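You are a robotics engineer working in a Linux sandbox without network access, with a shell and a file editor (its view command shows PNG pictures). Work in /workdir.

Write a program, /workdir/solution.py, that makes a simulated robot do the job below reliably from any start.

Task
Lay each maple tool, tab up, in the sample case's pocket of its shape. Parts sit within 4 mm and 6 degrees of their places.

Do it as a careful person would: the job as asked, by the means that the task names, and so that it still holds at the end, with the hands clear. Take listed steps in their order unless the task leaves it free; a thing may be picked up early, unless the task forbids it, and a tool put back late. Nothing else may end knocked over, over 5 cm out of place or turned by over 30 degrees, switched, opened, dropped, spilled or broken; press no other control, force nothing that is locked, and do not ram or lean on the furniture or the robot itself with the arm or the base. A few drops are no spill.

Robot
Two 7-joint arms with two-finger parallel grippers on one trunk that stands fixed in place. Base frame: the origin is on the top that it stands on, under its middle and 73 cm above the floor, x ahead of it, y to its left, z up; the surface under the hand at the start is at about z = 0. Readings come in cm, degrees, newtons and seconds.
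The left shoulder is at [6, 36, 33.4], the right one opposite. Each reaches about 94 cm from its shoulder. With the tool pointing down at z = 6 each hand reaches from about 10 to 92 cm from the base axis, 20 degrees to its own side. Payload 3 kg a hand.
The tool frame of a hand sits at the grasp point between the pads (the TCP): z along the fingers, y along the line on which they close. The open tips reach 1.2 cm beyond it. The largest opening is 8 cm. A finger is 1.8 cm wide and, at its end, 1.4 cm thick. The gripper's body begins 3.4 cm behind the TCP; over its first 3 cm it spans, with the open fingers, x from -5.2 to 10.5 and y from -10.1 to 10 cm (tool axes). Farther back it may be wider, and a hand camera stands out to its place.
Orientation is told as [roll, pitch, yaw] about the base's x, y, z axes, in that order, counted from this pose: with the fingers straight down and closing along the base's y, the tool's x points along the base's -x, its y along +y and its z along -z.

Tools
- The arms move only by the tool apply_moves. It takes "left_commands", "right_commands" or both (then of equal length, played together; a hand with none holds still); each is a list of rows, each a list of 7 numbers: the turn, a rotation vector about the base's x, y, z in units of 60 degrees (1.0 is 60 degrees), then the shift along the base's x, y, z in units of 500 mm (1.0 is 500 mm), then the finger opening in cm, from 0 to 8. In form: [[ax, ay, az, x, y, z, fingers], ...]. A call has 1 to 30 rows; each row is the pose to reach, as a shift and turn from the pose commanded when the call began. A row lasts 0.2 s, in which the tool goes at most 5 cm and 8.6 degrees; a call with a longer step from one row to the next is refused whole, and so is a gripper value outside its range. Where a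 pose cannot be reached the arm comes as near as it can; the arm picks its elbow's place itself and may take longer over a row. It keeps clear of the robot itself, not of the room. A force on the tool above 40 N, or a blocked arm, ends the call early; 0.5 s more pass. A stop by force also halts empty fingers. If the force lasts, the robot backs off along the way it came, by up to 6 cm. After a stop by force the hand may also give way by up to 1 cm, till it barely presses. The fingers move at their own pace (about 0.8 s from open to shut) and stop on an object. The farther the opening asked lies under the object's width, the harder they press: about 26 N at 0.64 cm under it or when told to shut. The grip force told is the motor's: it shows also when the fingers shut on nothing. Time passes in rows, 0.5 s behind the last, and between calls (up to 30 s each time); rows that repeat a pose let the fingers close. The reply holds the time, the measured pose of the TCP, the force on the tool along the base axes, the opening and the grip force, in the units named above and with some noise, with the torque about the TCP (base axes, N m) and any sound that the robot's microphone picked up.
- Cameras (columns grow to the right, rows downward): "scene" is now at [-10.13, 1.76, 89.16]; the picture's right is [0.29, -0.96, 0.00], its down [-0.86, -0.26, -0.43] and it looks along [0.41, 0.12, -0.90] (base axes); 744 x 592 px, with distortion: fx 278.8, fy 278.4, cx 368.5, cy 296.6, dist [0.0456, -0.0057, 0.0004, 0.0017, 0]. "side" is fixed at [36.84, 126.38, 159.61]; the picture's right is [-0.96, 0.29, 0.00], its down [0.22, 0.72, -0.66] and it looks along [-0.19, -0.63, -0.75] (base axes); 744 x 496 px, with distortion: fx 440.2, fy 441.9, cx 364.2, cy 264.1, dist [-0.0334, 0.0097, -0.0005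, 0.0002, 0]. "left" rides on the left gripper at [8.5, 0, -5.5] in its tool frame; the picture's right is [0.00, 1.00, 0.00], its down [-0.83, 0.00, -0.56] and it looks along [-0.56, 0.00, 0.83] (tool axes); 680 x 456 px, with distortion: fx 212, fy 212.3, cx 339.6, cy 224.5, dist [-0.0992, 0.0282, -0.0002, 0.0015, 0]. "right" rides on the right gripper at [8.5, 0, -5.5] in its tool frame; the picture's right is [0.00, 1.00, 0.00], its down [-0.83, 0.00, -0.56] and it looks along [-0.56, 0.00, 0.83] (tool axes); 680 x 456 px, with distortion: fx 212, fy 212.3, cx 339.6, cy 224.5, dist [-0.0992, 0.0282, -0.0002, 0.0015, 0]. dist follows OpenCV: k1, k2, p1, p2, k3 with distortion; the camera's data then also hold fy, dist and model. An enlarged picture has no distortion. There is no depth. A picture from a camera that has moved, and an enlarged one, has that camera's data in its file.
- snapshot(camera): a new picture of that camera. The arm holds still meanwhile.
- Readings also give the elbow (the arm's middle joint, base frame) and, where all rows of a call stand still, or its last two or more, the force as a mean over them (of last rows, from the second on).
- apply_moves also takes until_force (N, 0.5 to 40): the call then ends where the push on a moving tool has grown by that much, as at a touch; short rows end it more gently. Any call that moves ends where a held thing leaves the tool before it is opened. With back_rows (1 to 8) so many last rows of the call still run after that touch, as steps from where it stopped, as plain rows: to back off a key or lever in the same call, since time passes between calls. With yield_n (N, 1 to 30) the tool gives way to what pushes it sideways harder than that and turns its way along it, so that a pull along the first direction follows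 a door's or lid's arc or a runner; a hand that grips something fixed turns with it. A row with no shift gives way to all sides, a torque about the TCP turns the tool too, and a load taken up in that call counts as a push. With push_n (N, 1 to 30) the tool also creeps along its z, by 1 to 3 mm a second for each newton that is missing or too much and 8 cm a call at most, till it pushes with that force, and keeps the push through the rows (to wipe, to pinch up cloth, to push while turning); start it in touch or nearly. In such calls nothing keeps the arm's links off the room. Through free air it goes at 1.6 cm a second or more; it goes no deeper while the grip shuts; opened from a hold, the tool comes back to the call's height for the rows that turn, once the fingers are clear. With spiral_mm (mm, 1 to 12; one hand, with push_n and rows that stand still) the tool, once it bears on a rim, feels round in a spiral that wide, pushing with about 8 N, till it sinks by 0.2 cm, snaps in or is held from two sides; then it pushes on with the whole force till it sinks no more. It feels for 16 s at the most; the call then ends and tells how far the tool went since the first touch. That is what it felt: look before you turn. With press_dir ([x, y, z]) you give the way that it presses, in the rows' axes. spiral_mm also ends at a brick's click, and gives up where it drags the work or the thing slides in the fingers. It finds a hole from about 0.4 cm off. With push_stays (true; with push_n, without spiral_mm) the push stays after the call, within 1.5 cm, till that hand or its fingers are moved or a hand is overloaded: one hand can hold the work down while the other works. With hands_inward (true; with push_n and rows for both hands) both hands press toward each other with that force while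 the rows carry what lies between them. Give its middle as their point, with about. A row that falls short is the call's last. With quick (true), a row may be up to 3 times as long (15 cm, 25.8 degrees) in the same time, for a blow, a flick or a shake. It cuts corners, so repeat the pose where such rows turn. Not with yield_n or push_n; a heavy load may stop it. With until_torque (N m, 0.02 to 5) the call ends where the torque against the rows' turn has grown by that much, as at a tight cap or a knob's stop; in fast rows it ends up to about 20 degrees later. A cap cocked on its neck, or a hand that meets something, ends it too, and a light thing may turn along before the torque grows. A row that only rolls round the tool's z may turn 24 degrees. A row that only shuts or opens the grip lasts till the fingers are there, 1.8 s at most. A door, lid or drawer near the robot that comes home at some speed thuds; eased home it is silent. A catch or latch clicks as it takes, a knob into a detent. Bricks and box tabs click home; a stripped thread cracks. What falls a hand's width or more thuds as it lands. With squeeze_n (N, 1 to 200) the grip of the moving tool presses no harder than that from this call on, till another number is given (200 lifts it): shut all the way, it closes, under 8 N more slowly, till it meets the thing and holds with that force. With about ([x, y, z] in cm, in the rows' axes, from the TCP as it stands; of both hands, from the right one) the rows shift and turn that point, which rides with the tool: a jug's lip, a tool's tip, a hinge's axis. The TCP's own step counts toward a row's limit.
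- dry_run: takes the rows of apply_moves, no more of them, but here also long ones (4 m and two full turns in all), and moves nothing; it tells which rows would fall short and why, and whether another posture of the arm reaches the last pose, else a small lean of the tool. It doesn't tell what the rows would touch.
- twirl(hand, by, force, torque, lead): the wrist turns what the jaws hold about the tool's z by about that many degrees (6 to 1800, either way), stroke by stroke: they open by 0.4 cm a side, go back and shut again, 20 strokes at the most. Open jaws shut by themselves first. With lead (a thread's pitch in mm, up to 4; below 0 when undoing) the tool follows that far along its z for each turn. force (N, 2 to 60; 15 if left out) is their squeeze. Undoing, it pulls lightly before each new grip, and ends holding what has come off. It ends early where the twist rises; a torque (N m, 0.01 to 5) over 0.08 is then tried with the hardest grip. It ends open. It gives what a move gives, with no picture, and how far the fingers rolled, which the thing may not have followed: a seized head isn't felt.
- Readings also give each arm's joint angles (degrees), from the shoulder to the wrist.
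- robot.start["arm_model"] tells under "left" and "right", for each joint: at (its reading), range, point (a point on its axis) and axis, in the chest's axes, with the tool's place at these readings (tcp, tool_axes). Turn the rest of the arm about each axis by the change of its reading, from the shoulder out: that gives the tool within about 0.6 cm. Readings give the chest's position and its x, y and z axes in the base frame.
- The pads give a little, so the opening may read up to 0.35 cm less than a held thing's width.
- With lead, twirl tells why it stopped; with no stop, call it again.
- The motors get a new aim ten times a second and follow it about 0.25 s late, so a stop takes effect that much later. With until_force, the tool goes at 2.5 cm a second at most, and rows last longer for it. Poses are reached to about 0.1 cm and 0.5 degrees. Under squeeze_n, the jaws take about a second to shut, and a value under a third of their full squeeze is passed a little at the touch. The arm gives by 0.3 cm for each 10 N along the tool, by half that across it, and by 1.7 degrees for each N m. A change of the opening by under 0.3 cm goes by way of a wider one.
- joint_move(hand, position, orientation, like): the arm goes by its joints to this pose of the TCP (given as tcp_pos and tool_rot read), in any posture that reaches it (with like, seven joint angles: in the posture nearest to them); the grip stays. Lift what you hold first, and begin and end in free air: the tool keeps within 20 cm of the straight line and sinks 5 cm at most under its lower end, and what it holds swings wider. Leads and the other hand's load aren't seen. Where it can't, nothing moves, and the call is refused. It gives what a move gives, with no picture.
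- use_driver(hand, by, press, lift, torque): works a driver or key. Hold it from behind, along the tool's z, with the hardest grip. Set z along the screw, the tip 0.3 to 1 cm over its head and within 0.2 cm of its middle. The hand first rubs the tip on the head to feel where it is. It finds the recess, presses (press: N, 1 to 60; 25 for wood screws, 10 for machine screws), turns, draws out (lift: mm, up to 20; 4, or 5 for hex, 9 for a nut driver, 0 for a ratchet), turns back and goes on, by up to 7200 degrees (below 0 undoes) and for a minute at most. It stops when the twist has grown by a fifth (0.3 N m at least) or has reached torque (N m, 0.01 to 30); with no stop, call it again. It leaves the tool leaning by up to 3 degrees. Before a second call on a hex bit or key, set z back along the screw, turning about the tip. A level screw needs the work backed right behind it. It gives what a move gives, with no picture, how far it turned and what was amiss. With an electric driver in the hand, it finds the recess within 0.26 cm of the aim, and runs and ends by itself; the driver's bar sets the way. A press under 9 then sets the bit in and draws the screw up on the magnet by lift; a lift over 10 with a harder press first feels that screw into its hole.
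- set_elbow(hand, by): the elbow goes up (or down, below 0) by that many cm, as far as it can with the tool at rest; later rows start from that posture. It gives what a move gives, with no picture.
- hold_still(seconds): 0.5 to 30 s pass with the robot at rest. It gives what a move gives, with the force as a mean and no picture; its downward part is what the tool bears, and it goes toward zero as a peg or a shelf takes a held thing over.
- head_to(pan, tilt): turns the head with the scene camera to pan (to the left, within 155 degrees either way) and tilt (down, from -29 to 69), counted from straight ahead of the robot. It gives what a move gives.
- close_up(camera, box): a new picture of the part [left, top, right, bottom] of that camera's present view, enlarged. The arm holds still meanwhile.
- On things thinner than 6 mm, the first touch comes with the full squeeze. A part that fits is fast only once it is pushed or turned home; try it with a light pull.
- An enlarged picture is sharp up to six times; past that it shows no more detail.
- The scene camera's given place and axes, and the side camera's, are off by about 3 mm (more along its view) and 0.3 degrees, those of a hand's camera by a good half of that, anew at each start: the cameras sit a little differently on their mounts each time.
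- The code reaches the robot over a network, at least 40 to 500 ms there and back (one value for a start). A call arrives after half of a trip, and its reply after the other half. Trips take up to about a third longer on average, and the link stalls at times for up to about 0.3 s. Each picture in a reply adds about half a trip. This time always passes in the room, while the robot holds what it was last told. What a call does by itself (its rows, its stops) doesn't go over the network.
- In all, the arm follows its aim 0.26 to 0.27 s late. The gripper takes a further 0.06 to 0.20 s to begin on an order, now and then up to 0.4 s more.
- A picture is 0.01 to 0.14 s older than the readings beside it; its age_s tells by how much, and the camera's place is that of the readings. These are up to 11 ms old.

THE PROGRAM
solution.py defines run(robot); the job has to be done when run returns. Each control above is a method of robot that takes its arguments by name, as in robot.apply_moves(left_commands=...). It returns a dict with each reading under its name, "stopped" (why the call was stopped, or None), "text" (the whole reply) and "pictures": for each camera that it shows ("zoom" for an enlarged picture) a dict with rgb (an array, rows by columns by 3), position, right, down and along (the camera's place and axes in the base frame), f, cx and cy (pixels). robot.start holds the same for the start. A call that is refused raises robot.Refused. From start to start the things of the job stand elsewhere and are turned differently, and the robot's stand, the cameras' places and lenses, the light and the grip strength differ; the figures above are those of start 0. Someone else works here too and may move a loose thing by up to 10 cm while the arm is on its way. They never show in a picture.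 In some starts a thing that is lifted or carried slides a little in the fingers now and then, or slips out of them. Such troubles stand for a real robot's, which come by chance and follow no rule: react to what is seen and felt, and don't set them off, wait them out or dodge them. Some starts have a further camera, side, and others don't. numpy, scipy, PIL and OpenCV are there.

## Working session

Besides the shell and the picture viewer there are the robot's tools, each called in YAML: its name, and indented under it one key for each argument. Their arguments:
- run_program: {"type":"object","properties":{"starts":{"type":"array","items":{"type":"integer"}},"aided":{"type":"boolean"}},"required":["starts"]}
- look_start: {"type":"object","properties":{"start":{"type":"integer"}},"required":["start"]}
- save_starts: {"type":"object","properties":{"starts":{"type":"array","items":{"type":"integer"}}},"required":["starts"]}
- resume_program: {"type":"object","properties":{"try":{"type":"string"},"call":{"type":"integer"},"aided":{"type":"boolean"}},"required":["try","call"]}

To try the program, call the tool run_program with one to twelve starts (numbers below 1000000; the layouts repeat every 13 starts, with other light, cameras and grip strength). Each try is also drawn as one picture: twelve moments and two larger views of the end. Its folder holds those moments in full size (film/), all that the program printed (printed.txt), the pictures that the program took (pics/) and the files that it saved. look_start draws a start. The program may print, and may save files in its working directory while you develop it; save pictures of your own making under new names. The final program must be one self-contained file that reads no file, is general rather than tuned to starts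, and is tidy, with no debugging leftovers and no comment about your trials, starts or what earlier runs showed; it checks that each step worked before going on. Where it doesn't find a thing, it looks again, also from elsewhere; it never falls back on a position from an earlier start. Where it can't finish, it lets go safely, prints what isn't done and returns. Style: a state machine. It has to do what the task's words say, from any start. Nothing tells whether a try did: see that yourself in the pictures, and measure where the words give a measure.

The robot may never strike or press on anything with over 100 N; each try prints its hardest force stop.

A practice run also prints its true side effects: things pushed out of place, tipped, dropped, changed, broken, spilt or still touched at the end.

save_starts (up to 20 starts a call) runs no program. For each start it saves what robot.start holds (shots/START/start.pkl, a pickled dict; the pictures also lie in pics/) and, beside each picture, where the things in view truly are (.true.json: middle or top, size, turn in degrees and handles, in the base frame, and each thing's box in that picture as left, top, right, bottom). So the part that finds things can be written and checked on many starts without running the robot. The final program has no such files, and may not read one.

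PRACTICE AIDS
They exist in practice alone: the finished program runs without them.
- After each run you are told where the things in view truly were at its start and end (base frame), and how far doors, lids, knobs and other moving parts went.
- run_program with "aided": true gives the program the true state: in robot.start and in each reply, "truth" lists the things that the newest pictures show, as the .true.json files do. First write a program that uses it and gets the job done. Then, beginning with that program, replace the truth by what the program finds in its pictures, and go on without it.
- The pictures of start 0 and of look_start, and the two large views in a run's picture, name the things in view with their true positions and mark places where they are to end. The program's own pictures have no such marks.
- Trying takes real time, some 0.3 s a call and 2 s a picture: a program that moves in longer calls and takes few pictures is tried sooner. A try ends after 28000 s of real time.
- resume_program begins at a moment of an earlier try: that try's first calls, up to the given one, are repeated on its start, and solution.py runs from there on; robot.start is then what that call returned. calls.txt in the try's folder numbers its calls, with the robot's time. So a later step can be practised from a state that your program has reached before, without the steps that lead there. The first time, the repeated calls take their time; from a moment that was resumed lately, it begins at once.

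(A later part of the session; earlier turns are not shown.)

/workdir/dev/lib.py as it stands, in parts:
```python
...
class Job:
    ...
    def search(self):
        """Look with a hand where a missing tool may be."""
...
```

View /workdir/v/a.png

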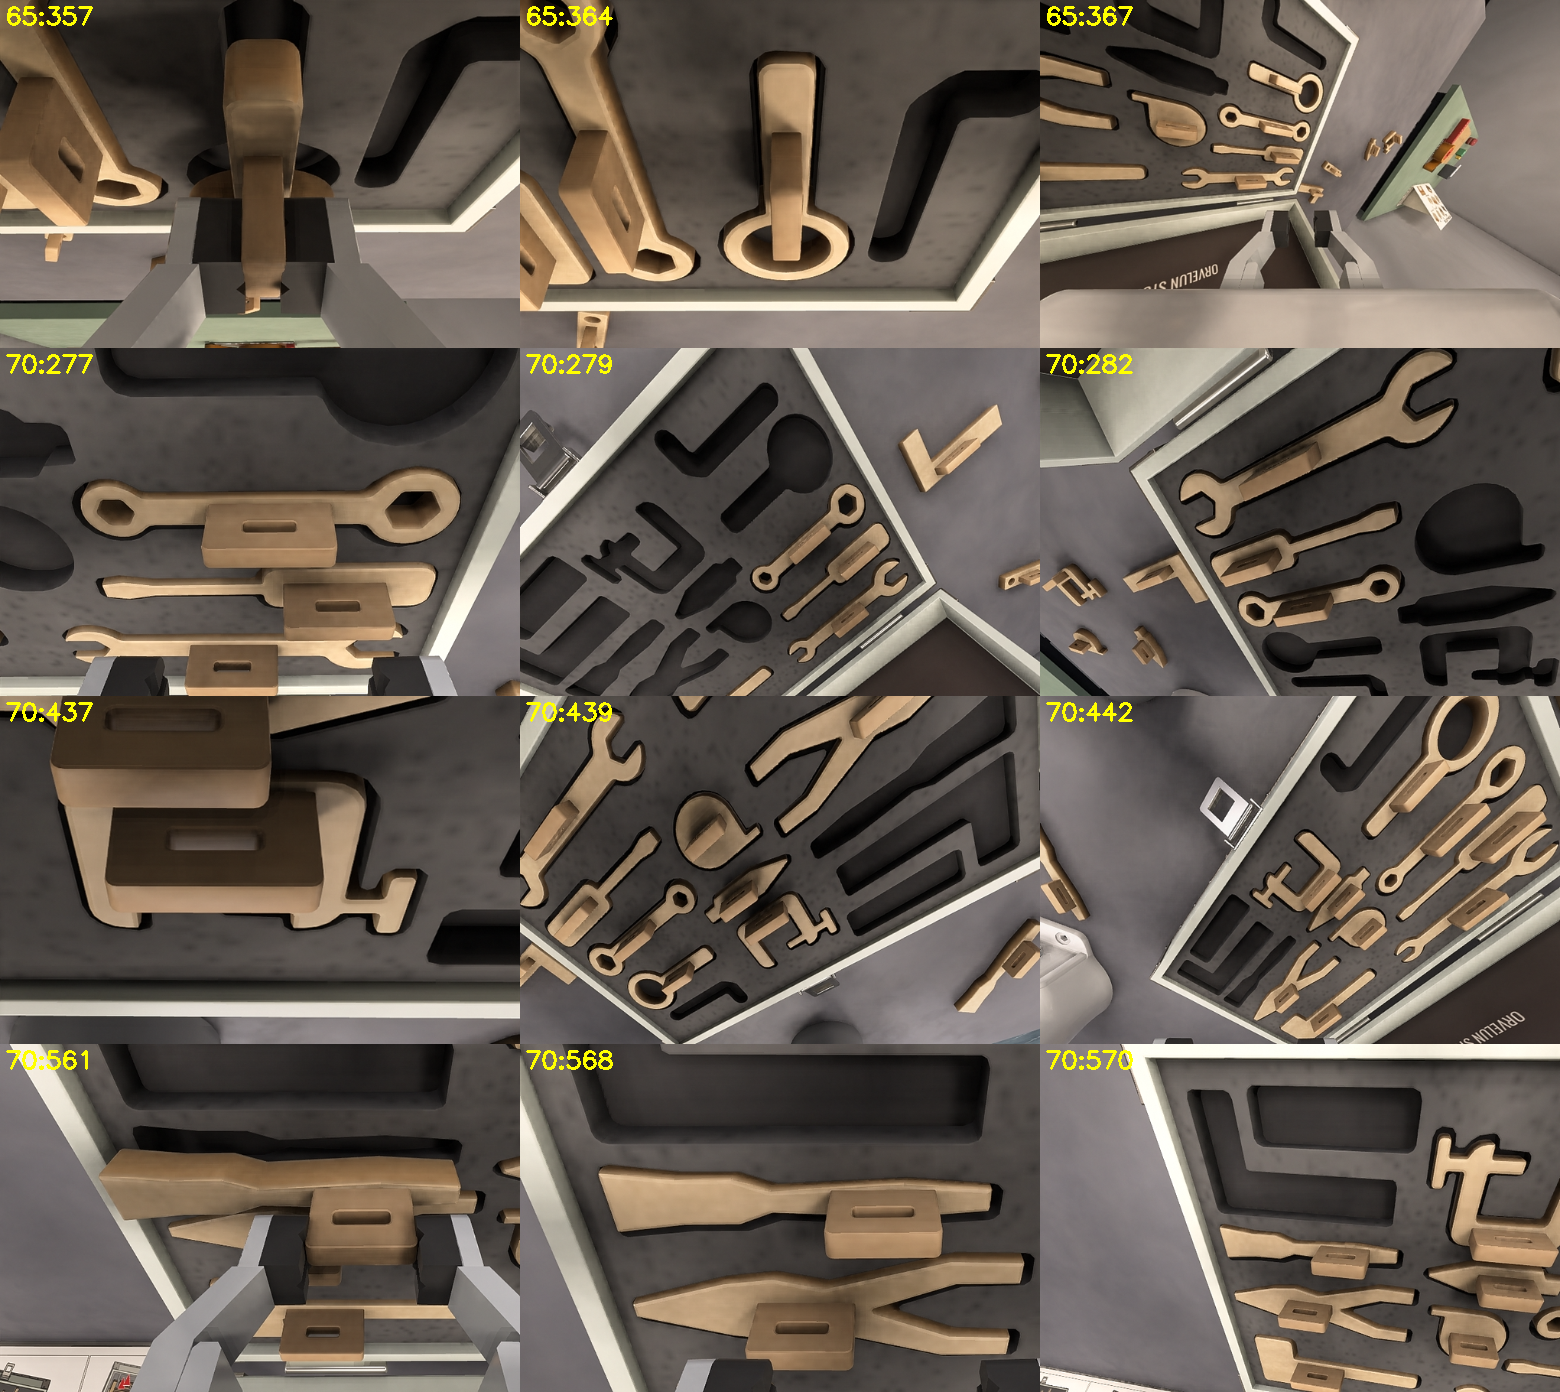

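```bash
cd /workdir; python - <<'E'
import re,glob,numpy as np
rows=[]
for f in sorted(glob.glob('runs/03[12]_start*/log.txt')):
    st=None
    for l in open(f):
        m=re.search(r'STATE (\w+)',l)
        if m: st=m.group(1)
        m=re.search(r'# fit (.+?) view \d+ .*ag ([\d.]+) seen ([\d.]+) moved \[(.*?)\](?: err \[(.*?)\])?',l)
        if m and st in('release','inspect'):
            mv=np.array(m.group(4).split(),float)
            rows.append((st,f[5:16],m.group(1),float(m.group(2)),float(m.group(3)),np.linalg.norm(mv[:3]),abs(mv[5])))
for st in('release','inspect'):
    R=[r for r in rows if r[0]==st];A=np.array([r[3:] for r in R])
    print(st,len(R),'ag pct',np.percentile(A[:,0],[0,2,10,50]),'seen',np.percentile(A[:,1],[0,2,10,50]),'dist',np.percentile(A[:,2],[50,90,98,100]).round(2),'ang',np.percentile(A[:,3],[50,98,100]).round(1))
    for r in R:
        if r[3]<.8 or r[5]>.24 or r[4]<.3: print('   ',r[1:5],round(r[5],2))
E
```

```text
release 143 ag pct [0.73   0.8936 0.94   0.98  ] seen [0.41   0.4284 0.48   0.58  ] dist [0.08 0.17 0.23 0.35] ang [0.2 0.8 6.5]
    ('031_start46', 'tape measure', 1.0, 1.0) 0.35
    ('031_start47', 'open spanner', 0.73, 1.0) 0.13
    ('032_start53', 'mallet', 1.0, 1.0) 0.25
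inspect 130 ag pct [0.7    0.8158 0.91   0.98  ] seen [0.42   0.4358 0.47   0.52  ] dist [0.09 0.14 0.17 0.23] ang [0.3 1.  1.2]
    ('032_start57', 'clamp', 0.7, 0.53) 0.14
    ('032_start57', 'clamp', 0.76, 0.53) 0.13
```

View /workdir/runs/034_start66/film.png

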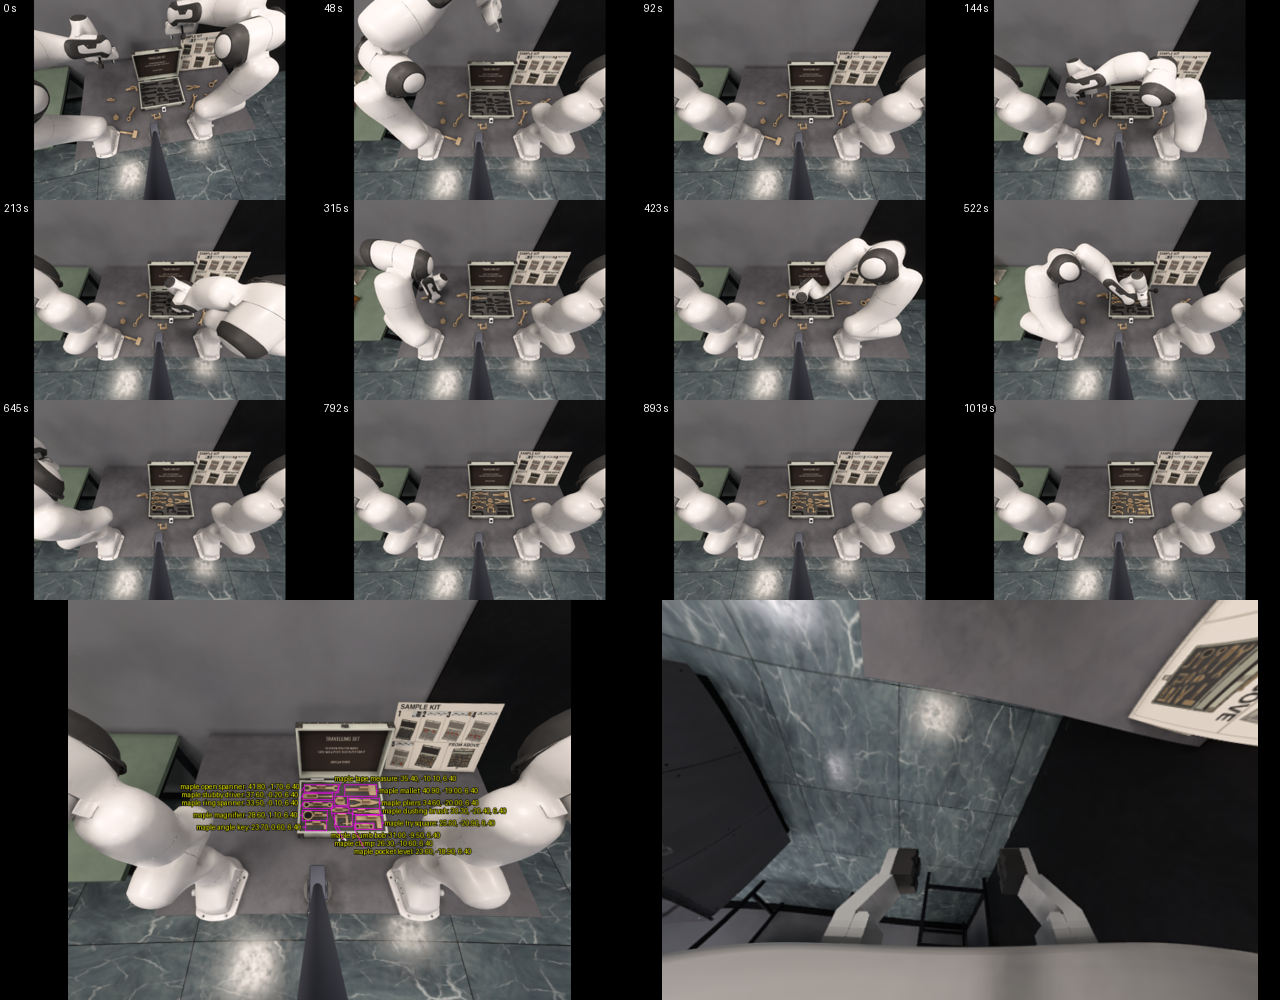

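run_program:
  starts: [71,72,73,74,75,76,77,78,79,80,81,83]

```text
start 71: the program ran to its end; ended at 879 s after 477 calls; force stops 0; side effects: none; picture: runs/035_start71/film.png
truly, at the start (base frame, cm): maple open spanner middle [33.3, -73.1, 1.8], turned 153.0 degrees; maple mallet middle [12.2, -15.9, 1.8], turned 110.0 degrees; maple stubby driver middle [9.6, -55.3, 1.8], turned -123.0 degrees; maple tape measure middle [15.1, 23.4, 1.8], turned 29.0 degrees; maple pliers middle [25.3, -49.5, 1.8], turned -63.0 degrees; maple ring spanner middle [36.1, 7.6, 1.8], turned 119.0 degrees; maple plumb bob middle [38.3, 27.0, 1.8], turned 111.0 degrees; maple dusting brush middle [46.0, -45.1, 1.8], turned 145.0 degrees; maple magnifier middle [36.6, -56.7, 1.8], turned 2.0 degrees; maple clamp middle [12.9, 13.8, 1.8], turned -2.0 degrees; maple try square middle [52.6, 4.9, 1.8], turned 12.0 degrees; maple angle key middle [28.0, -64.1, 1.8], turned -174.0 degrees; maple pocket level middle [50.1, 18.7, 1.8], turned -71.0 degrees; sample case lid middle [51.9, -20.0, 18.5], turned to 102.0 degrees (shut 0.0, open 102.0); leaflet middle [65.1, -58.6, 13.3], turned -90.0 degrees; sample case middle [32.5, -20.0, 3.2], turned -90.0 degrees
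truly, at the end (base frame, cm): maple open spanner middle [41.7, -11.7, 6.4], turned -90.0 degrees; maple mallet middle [40.9, -29.1, 6.4], turned -90.0 degrees; maple stubby driver middle [37.6, -10.3, 6.4], turned -89.0 degrees; maple tape measure middle [35.5, -20.1, 6.4], turned -90.0 degrees; maple pliers middle [34.4, -30.1, 6.4], turned -90.0 degrees; maple ring spanner middle [33.6, -10.1, 6.4], turned -90.0 degrees; maple plumb bob middle [31.0, -19.6, 6.4], turned -90.0 degrees; maple dusting brush middle [30.3, -30.6, 6.4], turned -90.0 degrees; maple magnifier middle [28.7, -9.0, 6.4], turned -90.0 degrees; maple clamp middle [26.4, -20.4, 6.4], turned -90.0 degrees; maple try square middle [25.5, -30.8, 6.4], turned -90.0 degrees; maple angle key middle [23.9, -9.4, 6.4], turned -90.0 degrees; maple pocket level middle [23.6, -28.9, 6.4], turned 90.0 degrees; red tape gun middle [25.0, 98.4, 2.9], turned 10.0 degrees
truly, parts that move: sample case lid turns from 0 (shut) to 102 (open) degrees: 102 at the start, 102 to 102 on the way, 102 at the end; sample case latch turns from 0 (shut) to 125 (open) degrees: 125 at the start, 125 to 125 on the way, 125 at the end
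The stubby driver is in its pocket.
The mallet is in its pocket.
The open spanner is in its pocket.
The ring spanner is in its pocket.
The pliers is in its pocket.
The tape measure is in its pocket.
The magnifier is in its pocket.
The plumb bob is in its pocket.
The clamp is in its pocket.
The dusting brush is in its pocket.
The pocket level is in its pocket.
The angle key is in its pocket.
The try square is in its pocket.
All tools are in their pockets.

start 72: the program ran to its end; ended at 907 s after 493 calls; force stops 0; side effects: none; picture: runs/035_start72/film.png
truly, at the start (base frame, cm): maple open spanner middle [14.8, -8.0, 1.8], turned 103.0 degrees; maple mallet middle [7.0, 57.5, 1.8], turned -168.0 degrees; maple stubby driver middle [32.6, -9.5, 1.8], turned 0.0 degrees; maple tape measure middle [13.0, 25.4, 1.8], turned -73.0 degrees; maple pliers middle [33.3, -22.9, 1.8], turned -99.0 degrees; maple ring spanner middle [62.0, 53.1, 1.8], turned 114.0 degrees; maple plumb bob middle [24.3, 48.5, 1.8], turned -33.0 degrees; maple dusting brush middle [42.7, -25.9, 1.8], turned 63.0 degrees; maple magnifier middle [47.5, -7.2, 1.8], turned 48.0 degrees; maple clamp middle [54.8, 40.0, 1.8], turned 113.0 degrees; maple try square middle [36.1, 43.2, 1.8], turned -180.0 degrees; maple angle key middle [19.4, -24.8, 1.8], turned 37.0 degrees; maple pocket level middle [43.8, 53.1, 1.8], turned -177.0 degrees; sample case lid middle [51.9, 20.0, 18.5], turned to 102.0 degrees (shut 0.0, open 102.0); sample case middle [32.5, 20.0, 3.2], turned -90.0 degrees; sample case latch middle [17.9, 20.0, 3.7], turned to 125.0 degrees (shut 0.0, open 125.0)
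truly, at the end (base frame, cm): maple open spanner middle [41.8, 28.2, 6.4], turned -90.0 degrees; maple mallet middle [40.8, 10.9, 6.4], turned -90.0 degrees; maple stubby driver middle [37.7, 29.8, 6.4], turned -90.0 degrees; maple tape measure middle [35.5, 20.0, 6.4], turned -91.0 degrees; maple pliers middle [34.4, 10.0, 6.4], turned -90.0 degrees; maple ring spanner middle [33.6, 29.9, 6.4], turned -90.0 degrees; maple plumb bob middle [31.0, 20.2, 6.4], turned -90.0 degrees; maple dusting brush middle [30.2, 9.3, 6.4], turned -90.0 degrees; maple magnifier middle [28.6, 31.0, 6.4], turned -90.0 degrees; maple clamp middle [26.3, 19.5, 6.4], turned -90.0 degrees; maple try square middle [25.5, 9.1, 6.4], turned -90.0 degrees; maple angle key middle [23.8, 30.5, 6.4], turned -90.0 degrees; maple pocket level middle [23.6, 11.1, 6.4], turned 90.0 degrees
truly, parts that move: sample case lid turns from 0 (shut) to 102 (open) degrees: 102 at the start, 102 to 102 on the way, 102 at the end; sample case latch turns from 0 (shut) to 125 (open) degrees: 125 at the start, 125 to 125 on the way, 125 at the end
The stubby driver is in its pocket.
The mallet is in its pocket.
The open spanner is in its pocket.
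The ring spanner is in its pocket.
The pliers is in its pocket.
The tape measure is in its pocket.
The magnifier is in its pocket.
The plumb bob is in its pocket.
The clamp is in its pocket.
The dusting brush is in its pocket.
The pocket level is in its pocket.
The angle key is in its pocket.
The try square is in its pocket.
All tools are in their pockets.

start 73: the program ran to its end; ended at 1001 s after 602 calls; force stops 0; side effects: none; picture: runs/035_start73/film.png
truly, at the start (base frame, cm): maple open spanner middle [11.9, -21.5, 1.8], turned -78.0 degrees; maple mallet middle [21.7, 45.8, 1.8], turned 3.0 degrees; maple stubby driver middle [41.3, -47.3, 1.8], turned -53.0 degrees; maple tape measure middle [5.6, 23.0, 1.8], turned 4.0 degrees; maple pliers middle [38.6, -31.1, 1.8], turned -71.0 degrees; maple ring spanner middle [31.1, 28.5, 1.8], turned 85.0 degrees; maple plumb bob middle [42.3, 23.6, 1.8], turned -8.0 degrees; maple dusting brush middle [22.7, -25.8, 1.8], turned -125.0 degrees; maple magnifier middle [19.5, -50.6, 1.8], turned 78.0 degrees; maple clamp middle [45.7, 34.5, 1.8], turned 91.0 degrees; maple try square middle [48.6, 47.0, 1.8], turned 159.0 degrees; maple angle key middle [19.6, -36.9, 1.8], turned -63.0 degrees; maple pocket level middle [17.5, 24.1, 1.8], turned -35.0 degrees; sample case lid middle [51.9, 0.0, 18.5], turned to 102.0 degrees (shut 0.0, open 102.0); sample case middle [32.5, 0.0, 3.2], turned -90.0 degrees; sample case latch middle [17.9, 0.0, 3.7], turned to 125.0 degrees (shut 0.0, open 125.0)
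truly, at the end (base frame, cm): maple open spanner middle [41.7, 8.3, 6.4], turned -90.0 degrees; maple mallet middle [40.8, -9.1, 6.4], turned -90.0 degrees; maple stubby driver middle [37.6, 9.6, 6.4], turned -90.0 degrees; maple tape measure middle [35.5, 0.0, 6.4], turned -89.0 degrees; maple pliers middle [34.4, -10.0, 6.4], turned -90.0 degrees; maple ring spanner middle [33.6, 9.9, 6.4], turned -90.0 degrees; maple plumb bob middle [31.0, 0.4, 6.4], turned -90.0 degrees; maple dusting brush middle [30.2, -10.5, 6.4], turned -90.0 degrees; maple magnifier middle [28.6, 11.1, 6.4], turned -90.0 degrees; maple clamp middle [26.4, -0.4, 6.4], turned -89.0 degrees; maple try square middle [25.5, -10.9, 6.4], turned -90.0 degrees; maple angle key middle [23.8, 10.6, 6.4], turned -90.0 degrees; maple pocket level middle [23.6, -8.9, 6.4], turned 90.0 degrees
truly, parts that move: sample case lid turns from 0 (shut) to 102 (open) degrees: 102 at the start, 102 to 102 on the way, 102 at the end; sample case latch turns from 0 (shut) to 125 (open) degrees: 125 at the start, 125 to 125 on the way, 125 at the end
The stubby driver is in its pocket.
The mallet is in its pocket.
The open spanner is in its pocket.
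The ring spanner is in its pocket.
The pliers is in its pocket.
The tape measure is in its pocket.
The magnifier is in its pocket.
The plumb bob is in its pocket.
The clamp is in its pocket.
The dusting brush is in its pocket.
seat: the pocket level does not go into its pocket
The pocket level is in its pocket.
The angle key is in its pocket.
carry: the left hand was stopped: stopped in row 19 (left hand): the held thing left the tool; the commanded pose is now the measured one
The try square is in its pocket.
All tools are in their pockets.

start 74: the program ran to its end; ended at 894 s after 516 calls; force stops 0; side effects: none; picture: runs/035_start74/film.png
truly, at the start (base frame, cm): maple open spanner middle [22.9, -30.0, 1.8], turned -82.0 degrees; maple mallet middle [11.7, 23.6, 1.8], turned 2.0 degrees; maple stubby driver middle [29.1, -29.0, 1.8], turned 93.0 degrees; maple tape measure middle [28.3, 43.0, 1.8], turned -143.0 degrees; maple pliers middle [35.6, -28.3, 1.8], turned 84.0 degrees; maple ring spanner middle [61.7, 24.8, 1.8], turned 125.0 degrees; maple plumb bob middle [56.8, 36.8, 1.8], turned -15.0 degrees; maple dusting brush middle [9.4, -21.3, 1.8], turned -50.0 degrees; maple magnifier middle [40.4, -40.6, 1.8], turned -160.0 degrees; maple clamp middle [52.1, 49.4, 1.8], turned 137.0 degrees; maple try square middle [38.4, 32.5, 1.8], turned -49.0 degrees; maple angle key middle [50.0, -19.4, 1.8], turned 70.0 degrees; maple pocket level middle [56.1, 7.7, 1.8], turned -46.0 degrees; sample case lid middle [51.9, 0.0, 18.5], turned to 102.0 degrees (shut 0.0, open 102.0); sample case middle [32.5, 0.0, 3.2], turned -90.0 degrees; leaflet middle [65.0, -42.1, 13.3], turned -90.0 degrees
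truly, at the end (base frame, cm): maple open spanner middle [41.8, 8.3, 6.4], turned -90.0 degrees; maple mallet middle [40.7, -9.1, 6.4], turned -90.0 degrees; maple stubby driver middle [37.5, 9.9, 6.4], turned -90.0 degrees; maple tape measure middle [35.5, -0.1, 6.4], turned -90.0 degrees; maple pliers middle [34.4, -10.0, 6.4], turned -90.0 degrees; maple ring spanner middle [33.6, 9.9, 6.4], turned -90.0 degrees; maple plumb bob middle [31.0, 0.4, 6.4], turned -90.0 degrees; maple dusting brush middle [30.2, -10.5, 6.4], turned -90.0 degrees; maple magnifier middle [28.7, 11.1, 6.4], turned -90.0 degrees; maple clamp middle [26.4, -0.4, 6.4], turned -90.0 degrees; maple try square middle [25.4, -10.8, 6.4], turned -90.0 degrees; maple angle key middle [23.9, 10.5, 6.4], turned -90.0 degrees; maple pocket level middle [23.5, -8.8, 6.4], turned 90.0 degrees
truly, parts that move: sample case lid turns from 0 (shut) to 102 (open) degrees: 102 at the start, 102 to 102 on the way, 102 at the end; sample case latch turns from 0 (shut) to 125 (open) degrees: 125 at the start, 125 to 125 on the way, 125 at the end
The stubby driver is in its pocket.
The mallet is in its pocket.
The open spanner is in its pocket.
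The ring spanner is in its pocket.
The pliers is in its pocket.
The tape measure is in its pocket.
The magnifier is in its pocket.
The plumb bob is in its pocket.
The clamp is in its pocket.
The dusting brush is in its pocket.
The pocket level is in its pocket.
The angle key is in its pocket.
The try square is in its pocket.
All tools are in their pockets.

start 75: the program ran to its end; ended at 901 s after 535 calls; force stops 0; side effects: none; picture: runs/035_start75/film.png
truly, at the start (base frame, cm): maple open spanner middle [14.0, -1.9, 1.8], turned -95.0 degrees; maple mallet middle [22.3, 46.4, 1.8], turned -19.0 degrees; maple stubby driver middle [2.5, -15.2, 1.8], turned -71.0 degrees; maple tape measure middle [24.9, 59.0, 1.8], turned 48.0 degrees; maple pliers middle [32.8, -9.7, 1.8], turned -27.0 degrees; maple ring spanner middle [2.8, 53.5, 1.8], turned 158.0 degrees; maple plumb bob middle [51.8, 65.9, 1.8], turned -21.0 degrees; maple dusting brush middle [43.6, -6.8, 1.8], turned -74.0 degrees; maple magnifier middle [38.2, -21.6, 1.8], turned 101.0 degrees; maple clamp middle [36.8, 54.6, 1.8], turned -113.0 degrees; maple try square middle [46.4, 48.2, 1.8], turned -85.0 degrees; maple angle key middle [34.1, -31.2, 1.8], turned 162.0 degrees; maple pocket level middle [37.9, 67.8, 1.8], turned 129.0 degrees; sample case lid middle [51.9, 20.0, 18.5], turned to 102.0 degrees (shut 0.0, open 102.0); leaflet middle [65.8, -13.0, 13.3], turned -89.0 degrees; sample case middle [32.5, 20.0, 3.2], turned -90.0 degrees
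truly, at the end (base frame, cm): maple open spanner middle [41.9, 28.2, 6.4], turned -90.0 degrees; maple mallet middle [40.9, 11.0, 6.4], turned -90.0 degrees; maple stubby driver middle [37.6, 29.8, 6.4], turned -90.0 degrees; maple tape measure middle [35.5, 20.0, 6.4], turned -90.0 degrees; maple pliers middle [34.5, 10.0, 6.4], turned -90.0 degrees; maple ring spanner middle [33.6, 30.0, 6.4], turned -89.0 degrees; maple plumb bob middle [31.0, 20.3, 6.4], turned -89.0 degrees; maple dusting brush middle [30.3, 9.5, 6.4], turned -89.0 degrees; maple magnifier middle [28.7, 31.1, 6.4], turned -90.0 degrees; maple clamp middle [26.4, 19.4, 6.4], turned -90.0 degrees; maple try square middle [25.5, 9.2, 6.4], turned -90.0 degrees; maple angle key middle [23.8, 30.4, 6.4], turned -90.0 degrees; maple pocket level middle [23.7, 11.1, 6.4], turned -90.0 degrees
truly, parts that move: sample case lid turns from 0 (shut) to 102 (open) degrees: 102 at the start, 102 to 102 on the way, 102 at the end; sample case latch turns from 0 (shut) to 125 (open) degrees: 125 at the start, 125 to 125 on the way, 125 at the end
The stubby driver is in its pocket.
The mallet is in its pocket.
The open spanner is in its pocket.
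The ring spanner is in its pocket.
The pliers is in its pocket.
The tape measure is in its pocket.
The magnifier is in its pocket.
The plumb bob is in its pocket.
The clamp is in its pocket.
The dusting brush is in its pocket.
The pocket level is in its pocket.
The angle key is in its pocket.
The try square is in its pocket.
All tools are in their pockets.

start 76: the program ran to its end; ended at 894 s after 519 calls; force stops 0; side effects: none; picture: runs/035_start76/film.png
truly, at the start (base frame, cm): maple open spanner middle [8.6, -16.1, 1.8], turned 107.0 degrees; maple mallet middle [26.7, 34.6, 1.8], turned 172.0 degrees; maple stubby driver middle [32.3, -32.8, 1.8], turned 101.0 degrees; maple tape measure middle [29.8, 52.2, 1.8], turned -48.0 degrees; maple pliers middle [43.8, -22.7, 1.8], turned 177.0 degrees; maple ring spanner middle [8.6, 18.2, 1.8], turned -25.0 degrees; maple plumb bob middle [42.8, 23.1, 1.8], turned 138.0 degrees; maple dusting brush middle [43.6, -31.9, 1.8], turned 166.0 degrees; maple magnifier middle [39.1, -50.9, 1.8], turned -3.0 degrees; maple clamp middle [50.0, 40.0, 1.8], turned 36.0 degrees; maple try square middle [65.4, 25.7, 1.8], turned 82.0 degrees; maple angle key middle [21.5, -53.3, 1.8], turned 8.0 degrees; maple pocket level middle [30.9, 24.8, 1.8], turned -174.0 degrees; sample case lid middle [51.9, 0.0, 18.5], turned to 102.0 degrees (shut 0.0, open 102.0); sample case middle [32.5, 0.0, 3.2], turned -90.0 degrees; sample case latch middle [17.9, 0.0, 3.7], turned to 125.0 degrees (shut 0.0, open 125.0)
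truly, at the end (base frame, cm): maple open spanner middle [41.7, 8.3, 6.4], turned -90.0 degrees; maple mallet middle [40.9, -9.1, 6.4], turned -90.0 degrees; maple stubby driver middle [37.6, 9.8, 6.4], turned -90.0 degrees; maple tape measure middle [35.4, -0.1, 6.4], turned -90.0 degrees; maple pliers middle [34.5, -10.0, 6.4], turned -90.0 degrees; maple ring spanner middle [33.6, 9.9, 6.4], turned -90.0 degrees; maple plumb bob middle [30.9, 0.4, 6.4], turned -90.0 degrees; maple dusting brush middle [30.2, -10.5, 6.4], turned -90.0 degrees; maple magnifier middle [28.7, 11.0, 6.4], turned -90.0 degrees; maple clamp middle [26.4, -0.4, 6.4], turned -90.0 degrees; maple try square middle [25.5, -10.8, 6.4], turned -90.0 degrees; maple angle key middle [23.8, 10.5, 6.4], turned -90.0 degrees; maple pocket level middle [23.6, -8.9, 6.4], turned -90.0 degrees
truly, parts that move: sample case lid turns from 0 (shut) to 102 (open) degrees: 102 at the start, 102 to 102 on the way, 102 at the end; sample case latch turns from 0 (shut) to 125 (open) degrees: 125 at the start, 125 to 125 on the way, 125 at the end
The stubby driver is in its pocket.
The mallet is in its pocket.
The open spanner is in its pocket.
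The ring spanner is in its pocket.
The pliers is in its pocket.
The tape measure is in its pocket.
The magnifier is in its pocket.
The plumb bob is in its pocket.
The clamp is in its pocket.
The dusting brush is in its pocket.
The pocket level is in its pocket.
carry: the right hand was stopped: stopped in row 11 (right hand): the held thing left the tool; the commanded pose is now the measured one
The angle key is in its pocket.
carry: the left hand was stopped: stopped in row 15 (left hand): the held thing left the tool; the commanded pose is now the measured one
The try square is in its pocket.
All tools are in their pockets.

start 77: the program ran to its end; ended at 878 s after 474 calls; force stops 0; side effects: none; picture: runs/035_start77/film.png
truly, at the start (base frame, cm): maple open spanner middle [22.0, -55.9, 1.8], turned -153.0 degrees; maple mallet middle [20.6, 25.6, 1.8], turned 40.0 degrees; maple stubby driver middle [37.2, -36.6, 1.8], turned 99.0 degrees; maple tape measure middle [10.8, 6.6, 1.8], turned -13.0 degrees; maple pliers middle [26.6, -38.5, 1.8], turned -160.0 degrees; maple ring spanner middle [39.1, 26.7, 1.8], turned 66.0 degrees; maple plumb bob middle [62.4, 24.8, 1.8], turned -82.0 degrees; maple dusting brush middle [42.4, -37.6, 1.8], turned -87.0 degrees; maple magnifier middle [38.3, -57.0, 1.8], turned -84.0 degrees; maple clamp middle [33.0, 42.3, 1.8], turned 82.0 degrees; maple try square middle [54.3, 12.4, 1.8], turned 53.0 degrees; maple angle key middle [5.5, -23.1, 1.8], turned -54.0 degrees; maple pocket level middle [43.3, 15.4, 1.8], turned 155.0 degrees; sample case lid middle [51.9, -10.0, 18.5], turned to 102.0 degrees (shut 0.0, open 102.0); sample case middle [32.5, -10.0, 3.2], turned -90.0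 degrees; sample case latch middle [18.0, -10.0, 3.7], turned to 125.0 degrees (shut 0.0, open 125.0)
truly, at the end (base frame, cm): maple open spanner middle [41.9, -1.7, 6.4], turned -90.0 degrees; maple mallet middle [40.8, -19.0, 6.4], turned -90.0 degrees; maple stubby driver middle [37.7, -0.2, 6.4], turned -90.0 degrees; maple tape measure middle [35.5, -10.0, 6.4], turned -90.0 degrees; maple pliers middle [34.5, -19.9, 6.4], turned -90.0 degrees; maple ring spanner middle [33.7, -0.1, 6.4], turned -90.0 degrees; maple plumb bob middle [30.9, -9.7, 6.4], turned -90.0 degrees; maple dusting brush middle [30.2, -20.3, 6.4], turned -90.0 degrees; maple magnifier middle [28.8, 1.0, 6.4], turned -90.0 degrees; maple clamp middle [26.5, -10.5, 6.4], turned -90.0 degrees; maple try square middle [25.5, -20.7, 6.4], turned -90.0 degrees; maple angle key middle [23.8, 0.6, 6.4], turned -90.0 degrees; maple pocket level middle [23.6, -18.9, 6.4], turned 90.0 degrees
truly, parts that move: sample case lid turns from 0 (shut) to 102 (open) degrees: 102 at the start, 102 to 102 on the way, 102 at the end; sample case latch turns from 0 (shut) to 125 (open) degrees: 125 at the start, 125 to 125 on the way, 125 at the end
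The stubby driver is in its pocket.
The mallet is in its pocket.
The open spanner is in its pocket.
The ring spanner is in its pocket.
The pliers is in its pocket.
The tape measure is in its pocket.
The magnifier is in its pocket.
The plumb bob is in its pocket.
The clamp is in its pocket.
The pocket level is in its pocket.
The angle key is in its pocket.
The try square is in its pocket.
All tools are in their pockets.

start 78: the program ran to its end; ended at 777 s after 539 calls; force stops 0; side effects: none; picture: runs/035_start78/film.png
truly, at the start (base frame, cm): maple open spanner middle [27.8, -21.0, 1.8], turned 85.0 degrees; maple mallet middle [12.0, 51.7, 1.8], turned -26.0 degrees; maple stubby driver middle [16.8, -25.0, 1.8], turned -55.0 degrees; maple tape measure middle [13.4, 61.1, 1.8], turned 9.0 degrees; maple pliers middle [34.1, -5.5, 1.8], turned -24.0 degrees; maple ring spanner middle [32.1, 45.6, 1.8], turned 144.0 degrees; maple plumb bob middle [35.8, 65.6, 1.8], turned 19.0 degrees; maple dusting brush middle [15.1, 6.5, 1.8], turned 72.0 degrees; maple magnifier middle [38.5, -26.1, 1.8], turned 52.0 degrees; maple clamp middle [32.0, 74.8, 1.8], turned 57.0 degrees; maple try square middle [50.9, 47.0, 1.8], turned 78.0 degrees; maple angle key middle [45.2, -6.2, 1.8], turned -67.0 degrees; maple pocket level middle [43.0, 52.5, 1.8], turned 70.0 degrees; sample case lid middle [51.9, 20.0, 18.5], turned to 102.0 degrees (shut 0.0, open 102.0); leaflet middle [63.8, -22.6, 13.3], turned -91.0 degrees; sample case middle [32.5, 20.0, 3.2], turned -90.0 degrees
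truly, at the end (base frame, cm): maple open spanner middle [41.9, 28.2, 6.4], turned -90.0 degrees; maple mallet middle [41.0, 11.0, 6.4], turned -90.0 degrees; maple stubby driver middle [37.6, 29.7, 6.4], turned -90.0 degrees; maple tape measure middle [35.4, 19.9, 6.4], turned -90.0 degrees; maple pliers middle [34.4, 10.1, 6.4], turned -90.0 degrees; maple ring spanner middle [33.5, 29.9, 6.4], turned -91.0 degrees; maple plumb bob middle [31.0, 20.2, 6.4], turned -90.0 degrees; maple dusting brush middle [30.3, 9.6, 6.4], turned -90.0 degrees; maple magnifier middle [28.6, 31.0, 6.4], turned -90.0 degrees; maple clamp middle [26.4, 19.6, 6.4], turned -90.0 degrees; maple try square middle [25.6, 9.4, 6.4], turned -90.0 degrees; maple angle key middle [23.8, 30.5, 6.4], turned -90.0 degrees; maple pocket level middle [23.4, 11.1, 6.4], turned -90.0 degrees
truly, parts that move: sample case lid turns from 0 (shut) to 102 (open) degrees: 102 at the start, 102 to 102 on the way, 102 at the end; sample case latch turns from 0 (shut) to 125 (open) degrees: 125 at the start, 125 to 125 on the way, 125 at the end
The stubby driver is in its pocket.
The mallet is in its pocket.
The open spanner is in its pocket.
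The ring spanner is in its pocket.
The pliers is in its pocket.
The tape measure is in its pocket.
carry: the right hand was stopped: stopped in row 18 (right hand): the held thing left the tool; the commanded pose is now the measured one
The magnifier is in its pocket.
The plumb bob is in its pocket.
carry: the left hand was stopped: stopped in row 3 (left hand): the held thing left the tool; the commanded pose is now the measured one
The clamp is in its pocket.
The dusting brush is in its pocket.
The pocket level is not where it was.
The pocket level is in its pocket.
The angle key is in its pocket.
The try square is in its pocket.
All tools are in their pockets.

start 79: the program ran to its end; ended at 946 s after 582 calls; force stops 0; side effects: none; picture: runs/035_start79/film.png
truly, at the start (base frame, cm): maple open spanner middle [21.9, -36.6, 1.8], turned 150.0 degrees; maple mallet middle [4.6, 20.1, 1.8], turned -108.0 degrees; maple stubby driver middle [11.6, -50.9, 1.8], turned -120.0 degrees; maple tape measure middle [18.7, 29.6, 1.8], turned 45.0 degrees; maple pliers middle [35.6, -40.7, 1.8], turned -93.0 degrees; maple ring spanner middle [19.5, 16.9, 1.8], turned -31.0 degrees; maple plumb bob middle [35.0, 33.4, 1.8], turned 85.0 degrees; maple dusting brush middle [52.8, -25.3, 1.8], turned -55.0 degrees; maple magnifier middle [36.8, -59.6, 1.8], turned -59.0 degrees; maple clamp middle [14.2, -3.1, 1.8], turned 96.0 degrees; maple try square middle [41.9, 14.9, 1.8], turned -80.0 degrees; maple angle key middle [24.1, -51.1, 1.8], turned -123.0 degrees; maple pocket level middle [59.0, -4.4, 1.8], turned -92.0 degrees; sample case lid middle [51.9, -10.0, 18.5], turned to 102.0 degrees (shut 0.0, open 102.0); leaflet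 middle [64.4, -53.7, 13.3], turned -93.0 degrees; sample case middle [32.5, -10.0, 3.2], turned -90.0 degrees
truly, at the end (base frame, cm): maple open spanner middle [41.7, -1.7, 6.4], turned -90.0 degrees; maple mallet middle [40.9, -19.1, 6.4], turned -90.0 degrees; maple stubby driver middle [37.7, -0.3, 6.4], turned -89.0 degrees; maple tape measure middle [35.4, -10.0, 6.4], turned -90.0 degrees; maple pliers middle [34.5, -20.0, 6.4], turned -90.0 degrees; maple ring spanner middle [33.6, -0.1, 6.4], turned -90.0 degrees; maple plumb bob middle [31.0, -9.6, 6.4], turned -90.0 degrees; maple dusting brush middle [30.4, -20.5, 6.4], turned -90.0 degrees; maple magnifier middle [28.7, 1.0, 6.4], turned -90.0 degrees; maple clamp middle [26.5, -10.5, 6.4], turned -90.0 degrees; maple try square middle [25.5, -20.7, 6.4], turned -90.0 degrees; maple angle key middle [23.8, 0.4, 6.4], turned -90.0 degrees; maple pocket level middle [23.5, -18.9, 6.4], turned -90.0 degrees
truly, parts that move: sample case lid turns from 0 (shut) to 102 (open) degrees: 102 at the start, 102 to 102 on the way, 102 at the end; sample case latch turns from 0 (shut) to 125 (open) degrees: 125 at the start, 125 to 125 on the way, 125 at the end
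The stubby driver is in its pocket.
The mallet is in its pocket.
The open spanner is in its pocket.
The ring spanner is in its pocket.
The pliers is in its pocket.
The tape measure is in its pocket.
The magnifier is in its pocket.
The plumb bob is not where it was.
The plumb bob is in its pocket.
The clamp is in its pocket.
The dusting brush is in its pocket.
The pocket level is in its pocket.
The angle key is in its pocket.
The try square is in its pocket.
All tools are in their pockets.

start 80: the program ran to its end; ended at 726 s after 477 calls; force stops 0; side effects: none; picture: runs/035_start80/film.png
truly, at the start (base frame, cm): maple open spanner middle [17.8, -24.1, 1.8], turned -106.0 degrees; maple mallet middle [24.6, 49.4, 1.8], turned 70.0 degrees; maple stubby driver middle [33.4, -11.3, 1.8], turned 74.0 degrees; maple tape measure middle [27.9, 66.4, 1.8], turned -59.0 degrees; maple pliers middle [43.6, -6.3, 1.8], turned -74.0 degrees; maple ring spanner middle [8.5, 13.9, 1.8], turned 87.0 degrees; maple plumb bob middle [55.5, 62.8, 1.8], turned -108.0 degrees; maple dusting brush middle [41.0, -22.6, 1.8], turned -13.0 degrees; maple magnifier middle [30.0, -29.2, 1.8], turned 4.0 degrees; maple clamp middle [40.1, 57.5, 1.8], turned 6.0 degrees; maple try square middle [47.4, 47.2, 1.8], turned -98.0 degrees; maple angle key middle [9.7, -9.3, 1.8], turned 69.0 degrees; maple pocket level middle [39.4, 71.6, 1.8], turned 141.0 degrees; sample case lid middle [51.9, 20.0, 18.5], turned to 102.0 degrees (shut 0.0, open 102.0); sample case middle [32.5, 20.0, 3.2], turned -90.0 degrees; leaflet middle [64.3, -22.1, 13.3], turned -89.0 degrees
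truly, at the end (base frame, cm): maple open spanner middle [41.8, 28.2, 6.4], turned -90.0 degrees; maple mallet middle [40.9, 11.0, 6.4], turned -90.0 degrees; maple stubby driver middle [37.7, 29.7, 6.4], turned -89.0 degrees; maple tape measure middle [35.5, 19.8, 6.4], turned -90.0 degrees; maple pliers middle [34.5, 10.0, 6.4], turned -90.0 degrees; maple ring spanner middle [33.7, 29.8, 6.4], turned -90.0 degrees; maple plumb bob middle [31.0, 20.3, 6.4], turned -90.0 degrees; maple dusting brush middle [30.1, 9.5, 6.4], turned -90.0 degrees; maple magnifier middle [28.5, 30.9, 6.4], turned -90.0 degrees; maple clamp middle [26.3, 19.6, 6.4], turned -90.0 degrees; maple try square middle [25.5, 9.0, 6.4], turned -90.0 degrees; maple angle key middle [23.9, 30.6, 6.4], turned -90.0 degrees; maple pocket level middle [23.7, 11.1, 6.4], turned 90.0 degrees
truly, parts that move: sample case lid turns from 0 (shut) to 102 (open) degrees: 102 at the start, 102 to 102 on the way, 102 at the end; sample case latch turns from 0 (shut) to 125 (open) degrees: 125 at the start, 125 to 125 on the way, 125 at the end
The stubby driver is in its pocket.
The mallet is in its pocket.
The open spanner is in its pocket.
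The ring spanner is in its pocket.
The pliers is in its pocket.
The tape measure is in its pocket.
The magnifier is in its pocket.
The plumb bob is in its pocket.
The clamp is in its pocket.
The dusting brush is in its pocket.
The pocket level is in its pocket.
The angle key is in its pocket.
The try square is in its pocket.
All tools are in their pockets.

start 81: the program ran to its end; ended at 824 s after 461 calls; force stops 0; side effects: none; picture: runs/035_start81/film.png
truly, at the start (base frame, cm): maple open spanner middle [4.4, -15.3, 1.8], turned 4.0 degrees; maple mallet middle [8.1, 21.0, 1.8], turned -116.0 degrees; maple stubby driver middle [24.1, -20.3, 1.8], turned 72.0 degrees; maple tape measure middle [36.5, 36.4, 1.8], turned 21.0 degrees; maple pliers middle [45.3, -14.4, 1.8], turned -3.0 degrees; maple ring spanner middle [34.1, 47.2, 1.8], turned 88.0 degrees; maple plumb bob middle [43.3, 54.5, 1.8], turned 76.0 degrees; maple dusting brush middle [37.3, -22.8, 1.8], turned 0.0 degrees; maple magnifier middle [39.4, -44.5, 1.8], turned -72.0 degrees; maple clamp middle [25.9, 62.9, 1.8], turned -103.0 degrees; maple try square middle [20.4, 51.3, 1.8], turned 58.0 degrees; maple angle key middle [28.8, -34.6, 1.8], turned -10.0 degrees; maple pocket level middle [57.8, 28.9, 1.8], turned 107.0 degrees; sample case lid middle [51.9, 10.0, 18.5], turned to 102.0 degrees (shut 0.0, open 102.0); sample case middle [32.5, 10.0, 3.2], turned -90.0 degrees; leaflet middle [65.9, -24.6, 13.3], turned -90.0 degrees
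truly, at the end (base frame, cm): maple open spanner middle [41.8, 18.3, 6.4], turned -90.0 degrees; maple mallet middle [40.9, 1.0, 6.4], turned -90.0 degrees; maple stubby driver middle [37.6, 19.9, 6.4], turned -90.0 degrees; maple tape measure middle [35.5, 10.0, 6.4], turned -90.0 degrees; maple pliers middle [34.5, 0.0, 6.4], turned -90.0 degrees; maple ring spanner middle [33.6, 19.9, 6.4], turned -90.0 degrees; maple plumb bob middle [31.0, 10.4, 6.4], turned -90.0 degrees; maple dusting brush middle [30.2, -0.6, 6.4], turned -90.0 degrees; maple magnifier middle [28.7, 21.0, 6.4], turned -90.0 degrees; maple clamp middle [26.5, 9.6, 6.4], turned -89.0 degrees; maple try square middle [25.5, -0.8, 6.4], turned -90.0 degrees; maple angle key middle [23.8, 20.6, 6.4], turned -91.0 degrees; maple pocket level middle [23.6, 1.1, 6.4], turned 90.0 degrees
truly, parts that move: sample case lid turns from 0 (shut) to 102 (open) degrees: 102 at the start, 102 to 102 on the way, 102 at the end; sample case latch turns from 0 (shut) to 125 (open) degrees: 125 at the start, 125 to 125 on the way, 125 at the end
The stubby driver is in its pocket.
The mallet is in its pocket.
The open spanner is in its pocket.
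The ring spanner is in its pocket.
The pliers is in its pocket.
The tape measure is in its pocket.
The magnifier is in its pocket.
The plumb bob is in its pocket.
The clamp is in its pocket.
The dusting brush is in its pocket.
The pocket level is in its pocket.
The angle key is in its pocket.
The try square is in its pocket.
All tools are in their pockets.

start 83: the program ran to its end; ended at 1064 s after 552 calls; force stops 0; side effects: none; picture: runs/035_start83/film.png
truly, at the start (base frame, cm): maple open spanner middle [24.5, -34.5, 1.8], turned 113.0 degrees; maple mallet middle [5.3, 22.1, 1.8], turned -143.0 degrees; maple stubby driver middle [33.2, -35.1, 1.8], turned -101.0 degrees; maple tape measure middle [26.3, 48.3, 1.8], turned -117.0 degrees; maple pliers middle [33.0, -52.6, 1.8], turned -32.0 degrees; maple ring spanner middle [52.6, 18.1, 1.8], turned 176.0 degrees; maple plumb bob middle [23.0, 34.1, 1.8], turned 173.0 degrees; maple dusting brush middle [1.9, -20.4, 1.8], turned 139.0 degrees; maple magnifier middle [8.9, -60.2, 1.8], turned 179.0 degrees; maple clamp middle [34.7, 38.2, 1.8], turned -86.0 degrees; maple try square middle [31.1, 23.3, 1.8], turned -89.0 degrees; maple angle key middle [20.0, -53.1, 1.8], turned 108.0 degrees; maple pocket level middle [53.4, 26.8, 1.8], turned -110.0 degrees; sample case lid middle [46.9, -5.0, 18.5], turned to 102.0 degrees (shut 0.0, open 102.0); sample case middle [27.5, -5.0, 3.2], turned -90.0 degrees
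truly, at the end (base frame, cm): maple open spanner middle [36.7, 3.3, 6.4], turned -90.0 degrees; maple mallet middle [36.0, -14.0, 6.4], turned -90.0 degrees; maple stubby driver middle [32.7, 4.9, 6.4], turned -90.0 degrees; maple tape measure middle [30.4, -5.0, 6.4], turned -90.0 degrees; maple pliers middle [29.5, -15.0, 6.4], turned -90.0 degrees; maple ring spanner middle [28.6, 4.9, 6.4], turned -90.0 degrees; maple plumb bob middle [26.0, -4.6, 6.4], turned -90.0 degrees; maple dusting brush middle [25.4, -15.4, 6.4], turned -90.0 degrees; maple magnifier middle [23.6, 5.9, 6.4], turned -90.0 degrees; maple clamp middle [21.5, -5.4, 6.4], turned -90.0 degrees; maple try square middle [20.4, -15.8, 6.4], turned -90.0 degrees; maple angle key middle [18.9, 5.6, 6.4], turned -90.0 degrees; maple pocket level middle [18.5, -13.9, 6.4], turned 90.0 degrees
truly, parts that move: sample case lid turns from 0 (shut) to 102 (open) degrees: 102 at the start, 102 to 102 on the way, 102 at the end; sample case latch turns from 0 (shut) to 125 (open) degrees: 125 at the start, 125 to 125 on the way, 125 at the end
The stubby driver is in its pocket.
The mallet is in its pocket.
The open spanner is in its pocket.
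The ring spanner is in its pocket.
The pliers is in its pocket.
The tape measure is in its pocket.
The magnifier is in its pocket.
The plumb bob is in its pocket.
approach: the right hand fell short by 1.7 cm and 3 degrees
grasp: right hand would fall short: row 1, 2, 3, 8, 9, 10, 11, 12, 13, 14, 15, 16, 17, 18, 19, 20, 21, 22 (row 1: the arm would meet the robot's body; short by 0.4 cm and 1.0 degrees; no clear posture reaches the last pose from here; it does with the tool turned by [-8.0, -13.0, 0.0] degrees about the base axes)
grasp: left hand would fall short: row 22 (row 22: the arm would meet the robot's body; short by 4.0 cm and 2.0 degrees; no clear posture reaches the last pose from here; it does with the tool turned by [-14.0, 5.0, 0.0] degrees about the base axes)
The dusting brush is in its pocket.
The pocket level is in its pocket.
The angle key is in its pocket.
The try square is in its pocket.
All tools are in their pockets.
```

```bash
cd /workdir; for d in runs/03[345]_start*; do cmp -s solution.py $d/solution.py || echo "differs $d"; done; ls -d runs/03[345]_start* | wc -l
echo slips; grep -c "left the tool" runs/03[345]_start*/printed.txt | grep -v ":0" | sed 's/runs.//; s/.printed.txt//' | tr '\n' ' '; echo; cat runs/03[345]_start*/printed.txt | grep -c "left the tool"
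echo other; grep -v -E "in its pocket\.$|in their pockets|left the tool" runs/03[345]_start*/printed.txt | sed 's/runs.//; s/.printed.txt//' | cut -c1-100
grep -L "All tools are in their pockets" runs/03[345]_start*/printed.txt
sed -n 1,13p solution.py; grep -n -i -E "#.*(run|tried|trial|start |earlier|debug)" solution.py
python - <<'E'
import glob,cv2,numpy as np
ims=[]
for run in sorted(glob.glob('/workdir/runs/035_start*')):
    f=sorted(glob.glob(f'{run}/pics/*_zoom.png'))[-1];im=cv2.imread(f);im=cv2.resize(im,(440,int(440*im.shape[0]/im.shape[1])))[:310];cv2.putText(im,run[-2:],(5,24),0,.8,(0,255,255),2);ims.append(im)
h=min(i.shape[0] for i in ims);ims=[i[:h] for i in ims]
cv2.imwrite('/workdir/v/a.png',np.vstack([np.hstack(ims[i:i+4]) for i in range(0,len(ims),4)]))
E
```

```text
25
slips
033_start60:1 033_start61:1 033_start62:2 034_start68:2 035_start73:1 035_start76:2 035_start78:2 
11
other
033_start58:The open spanner is not where it was.
033_start62:The mallet is not where it was.
033_start63:The mallet is not where it was.
034_start70:approach: the right hand fell short by 3.6 cm and 14 degrees
034_start70:approach: the right hand fell short by 1.5 cm and 7 degrees
034_start70:approach: the left arm found no way to [  0. -19.   6.]
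035_start73:seat: the pocket level does not go into its pocket
035_start78:The pocket level is not where it was.
035_start79:The plumb bob is not where it was.
035_start83:approach: the right hand fell short by 1.7 cm and 3 degrees
035_start83:grasp: right hand would fall short: row 1, 2, 3, 8, 9, 10, 11, 12, 13, 14, 15, 16, 17, 1
035_start83:grasp: left hand would fall short: row 22 (row 22: the arm would meet the robot's body; 
"""Lay each maple tool, tab up, in the sample case's pocket of its shape.

The head's camera finds the case, the leaflet and the tools by fitting their outlines to its pictures. The hands'
cameras are calibrated on the pockets, and then measure each tool on the table, in the fingers and in its pocket.
A tool that no single grasp can take to its pocket, or that has toppled, is first set down on the table anew.

States: clear_view > find_case > calibrate > survey > choose > ... > inspect > report
    choose > approach > grasp > carry > seat or set_down > release > choose      to move a tool
    choose > search or examine > choose                                          while a tool is missing
    recover > take_back > carry, or recover > let_go > survey                    after a step that did not work

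Units are cm, degrees and newtons; poses are 4 x 4 matrices in the robot's base frame.
"""
296:# The case's frame is on the table under its middle: x runs along the hinge to the right, y toward the hinge.
```

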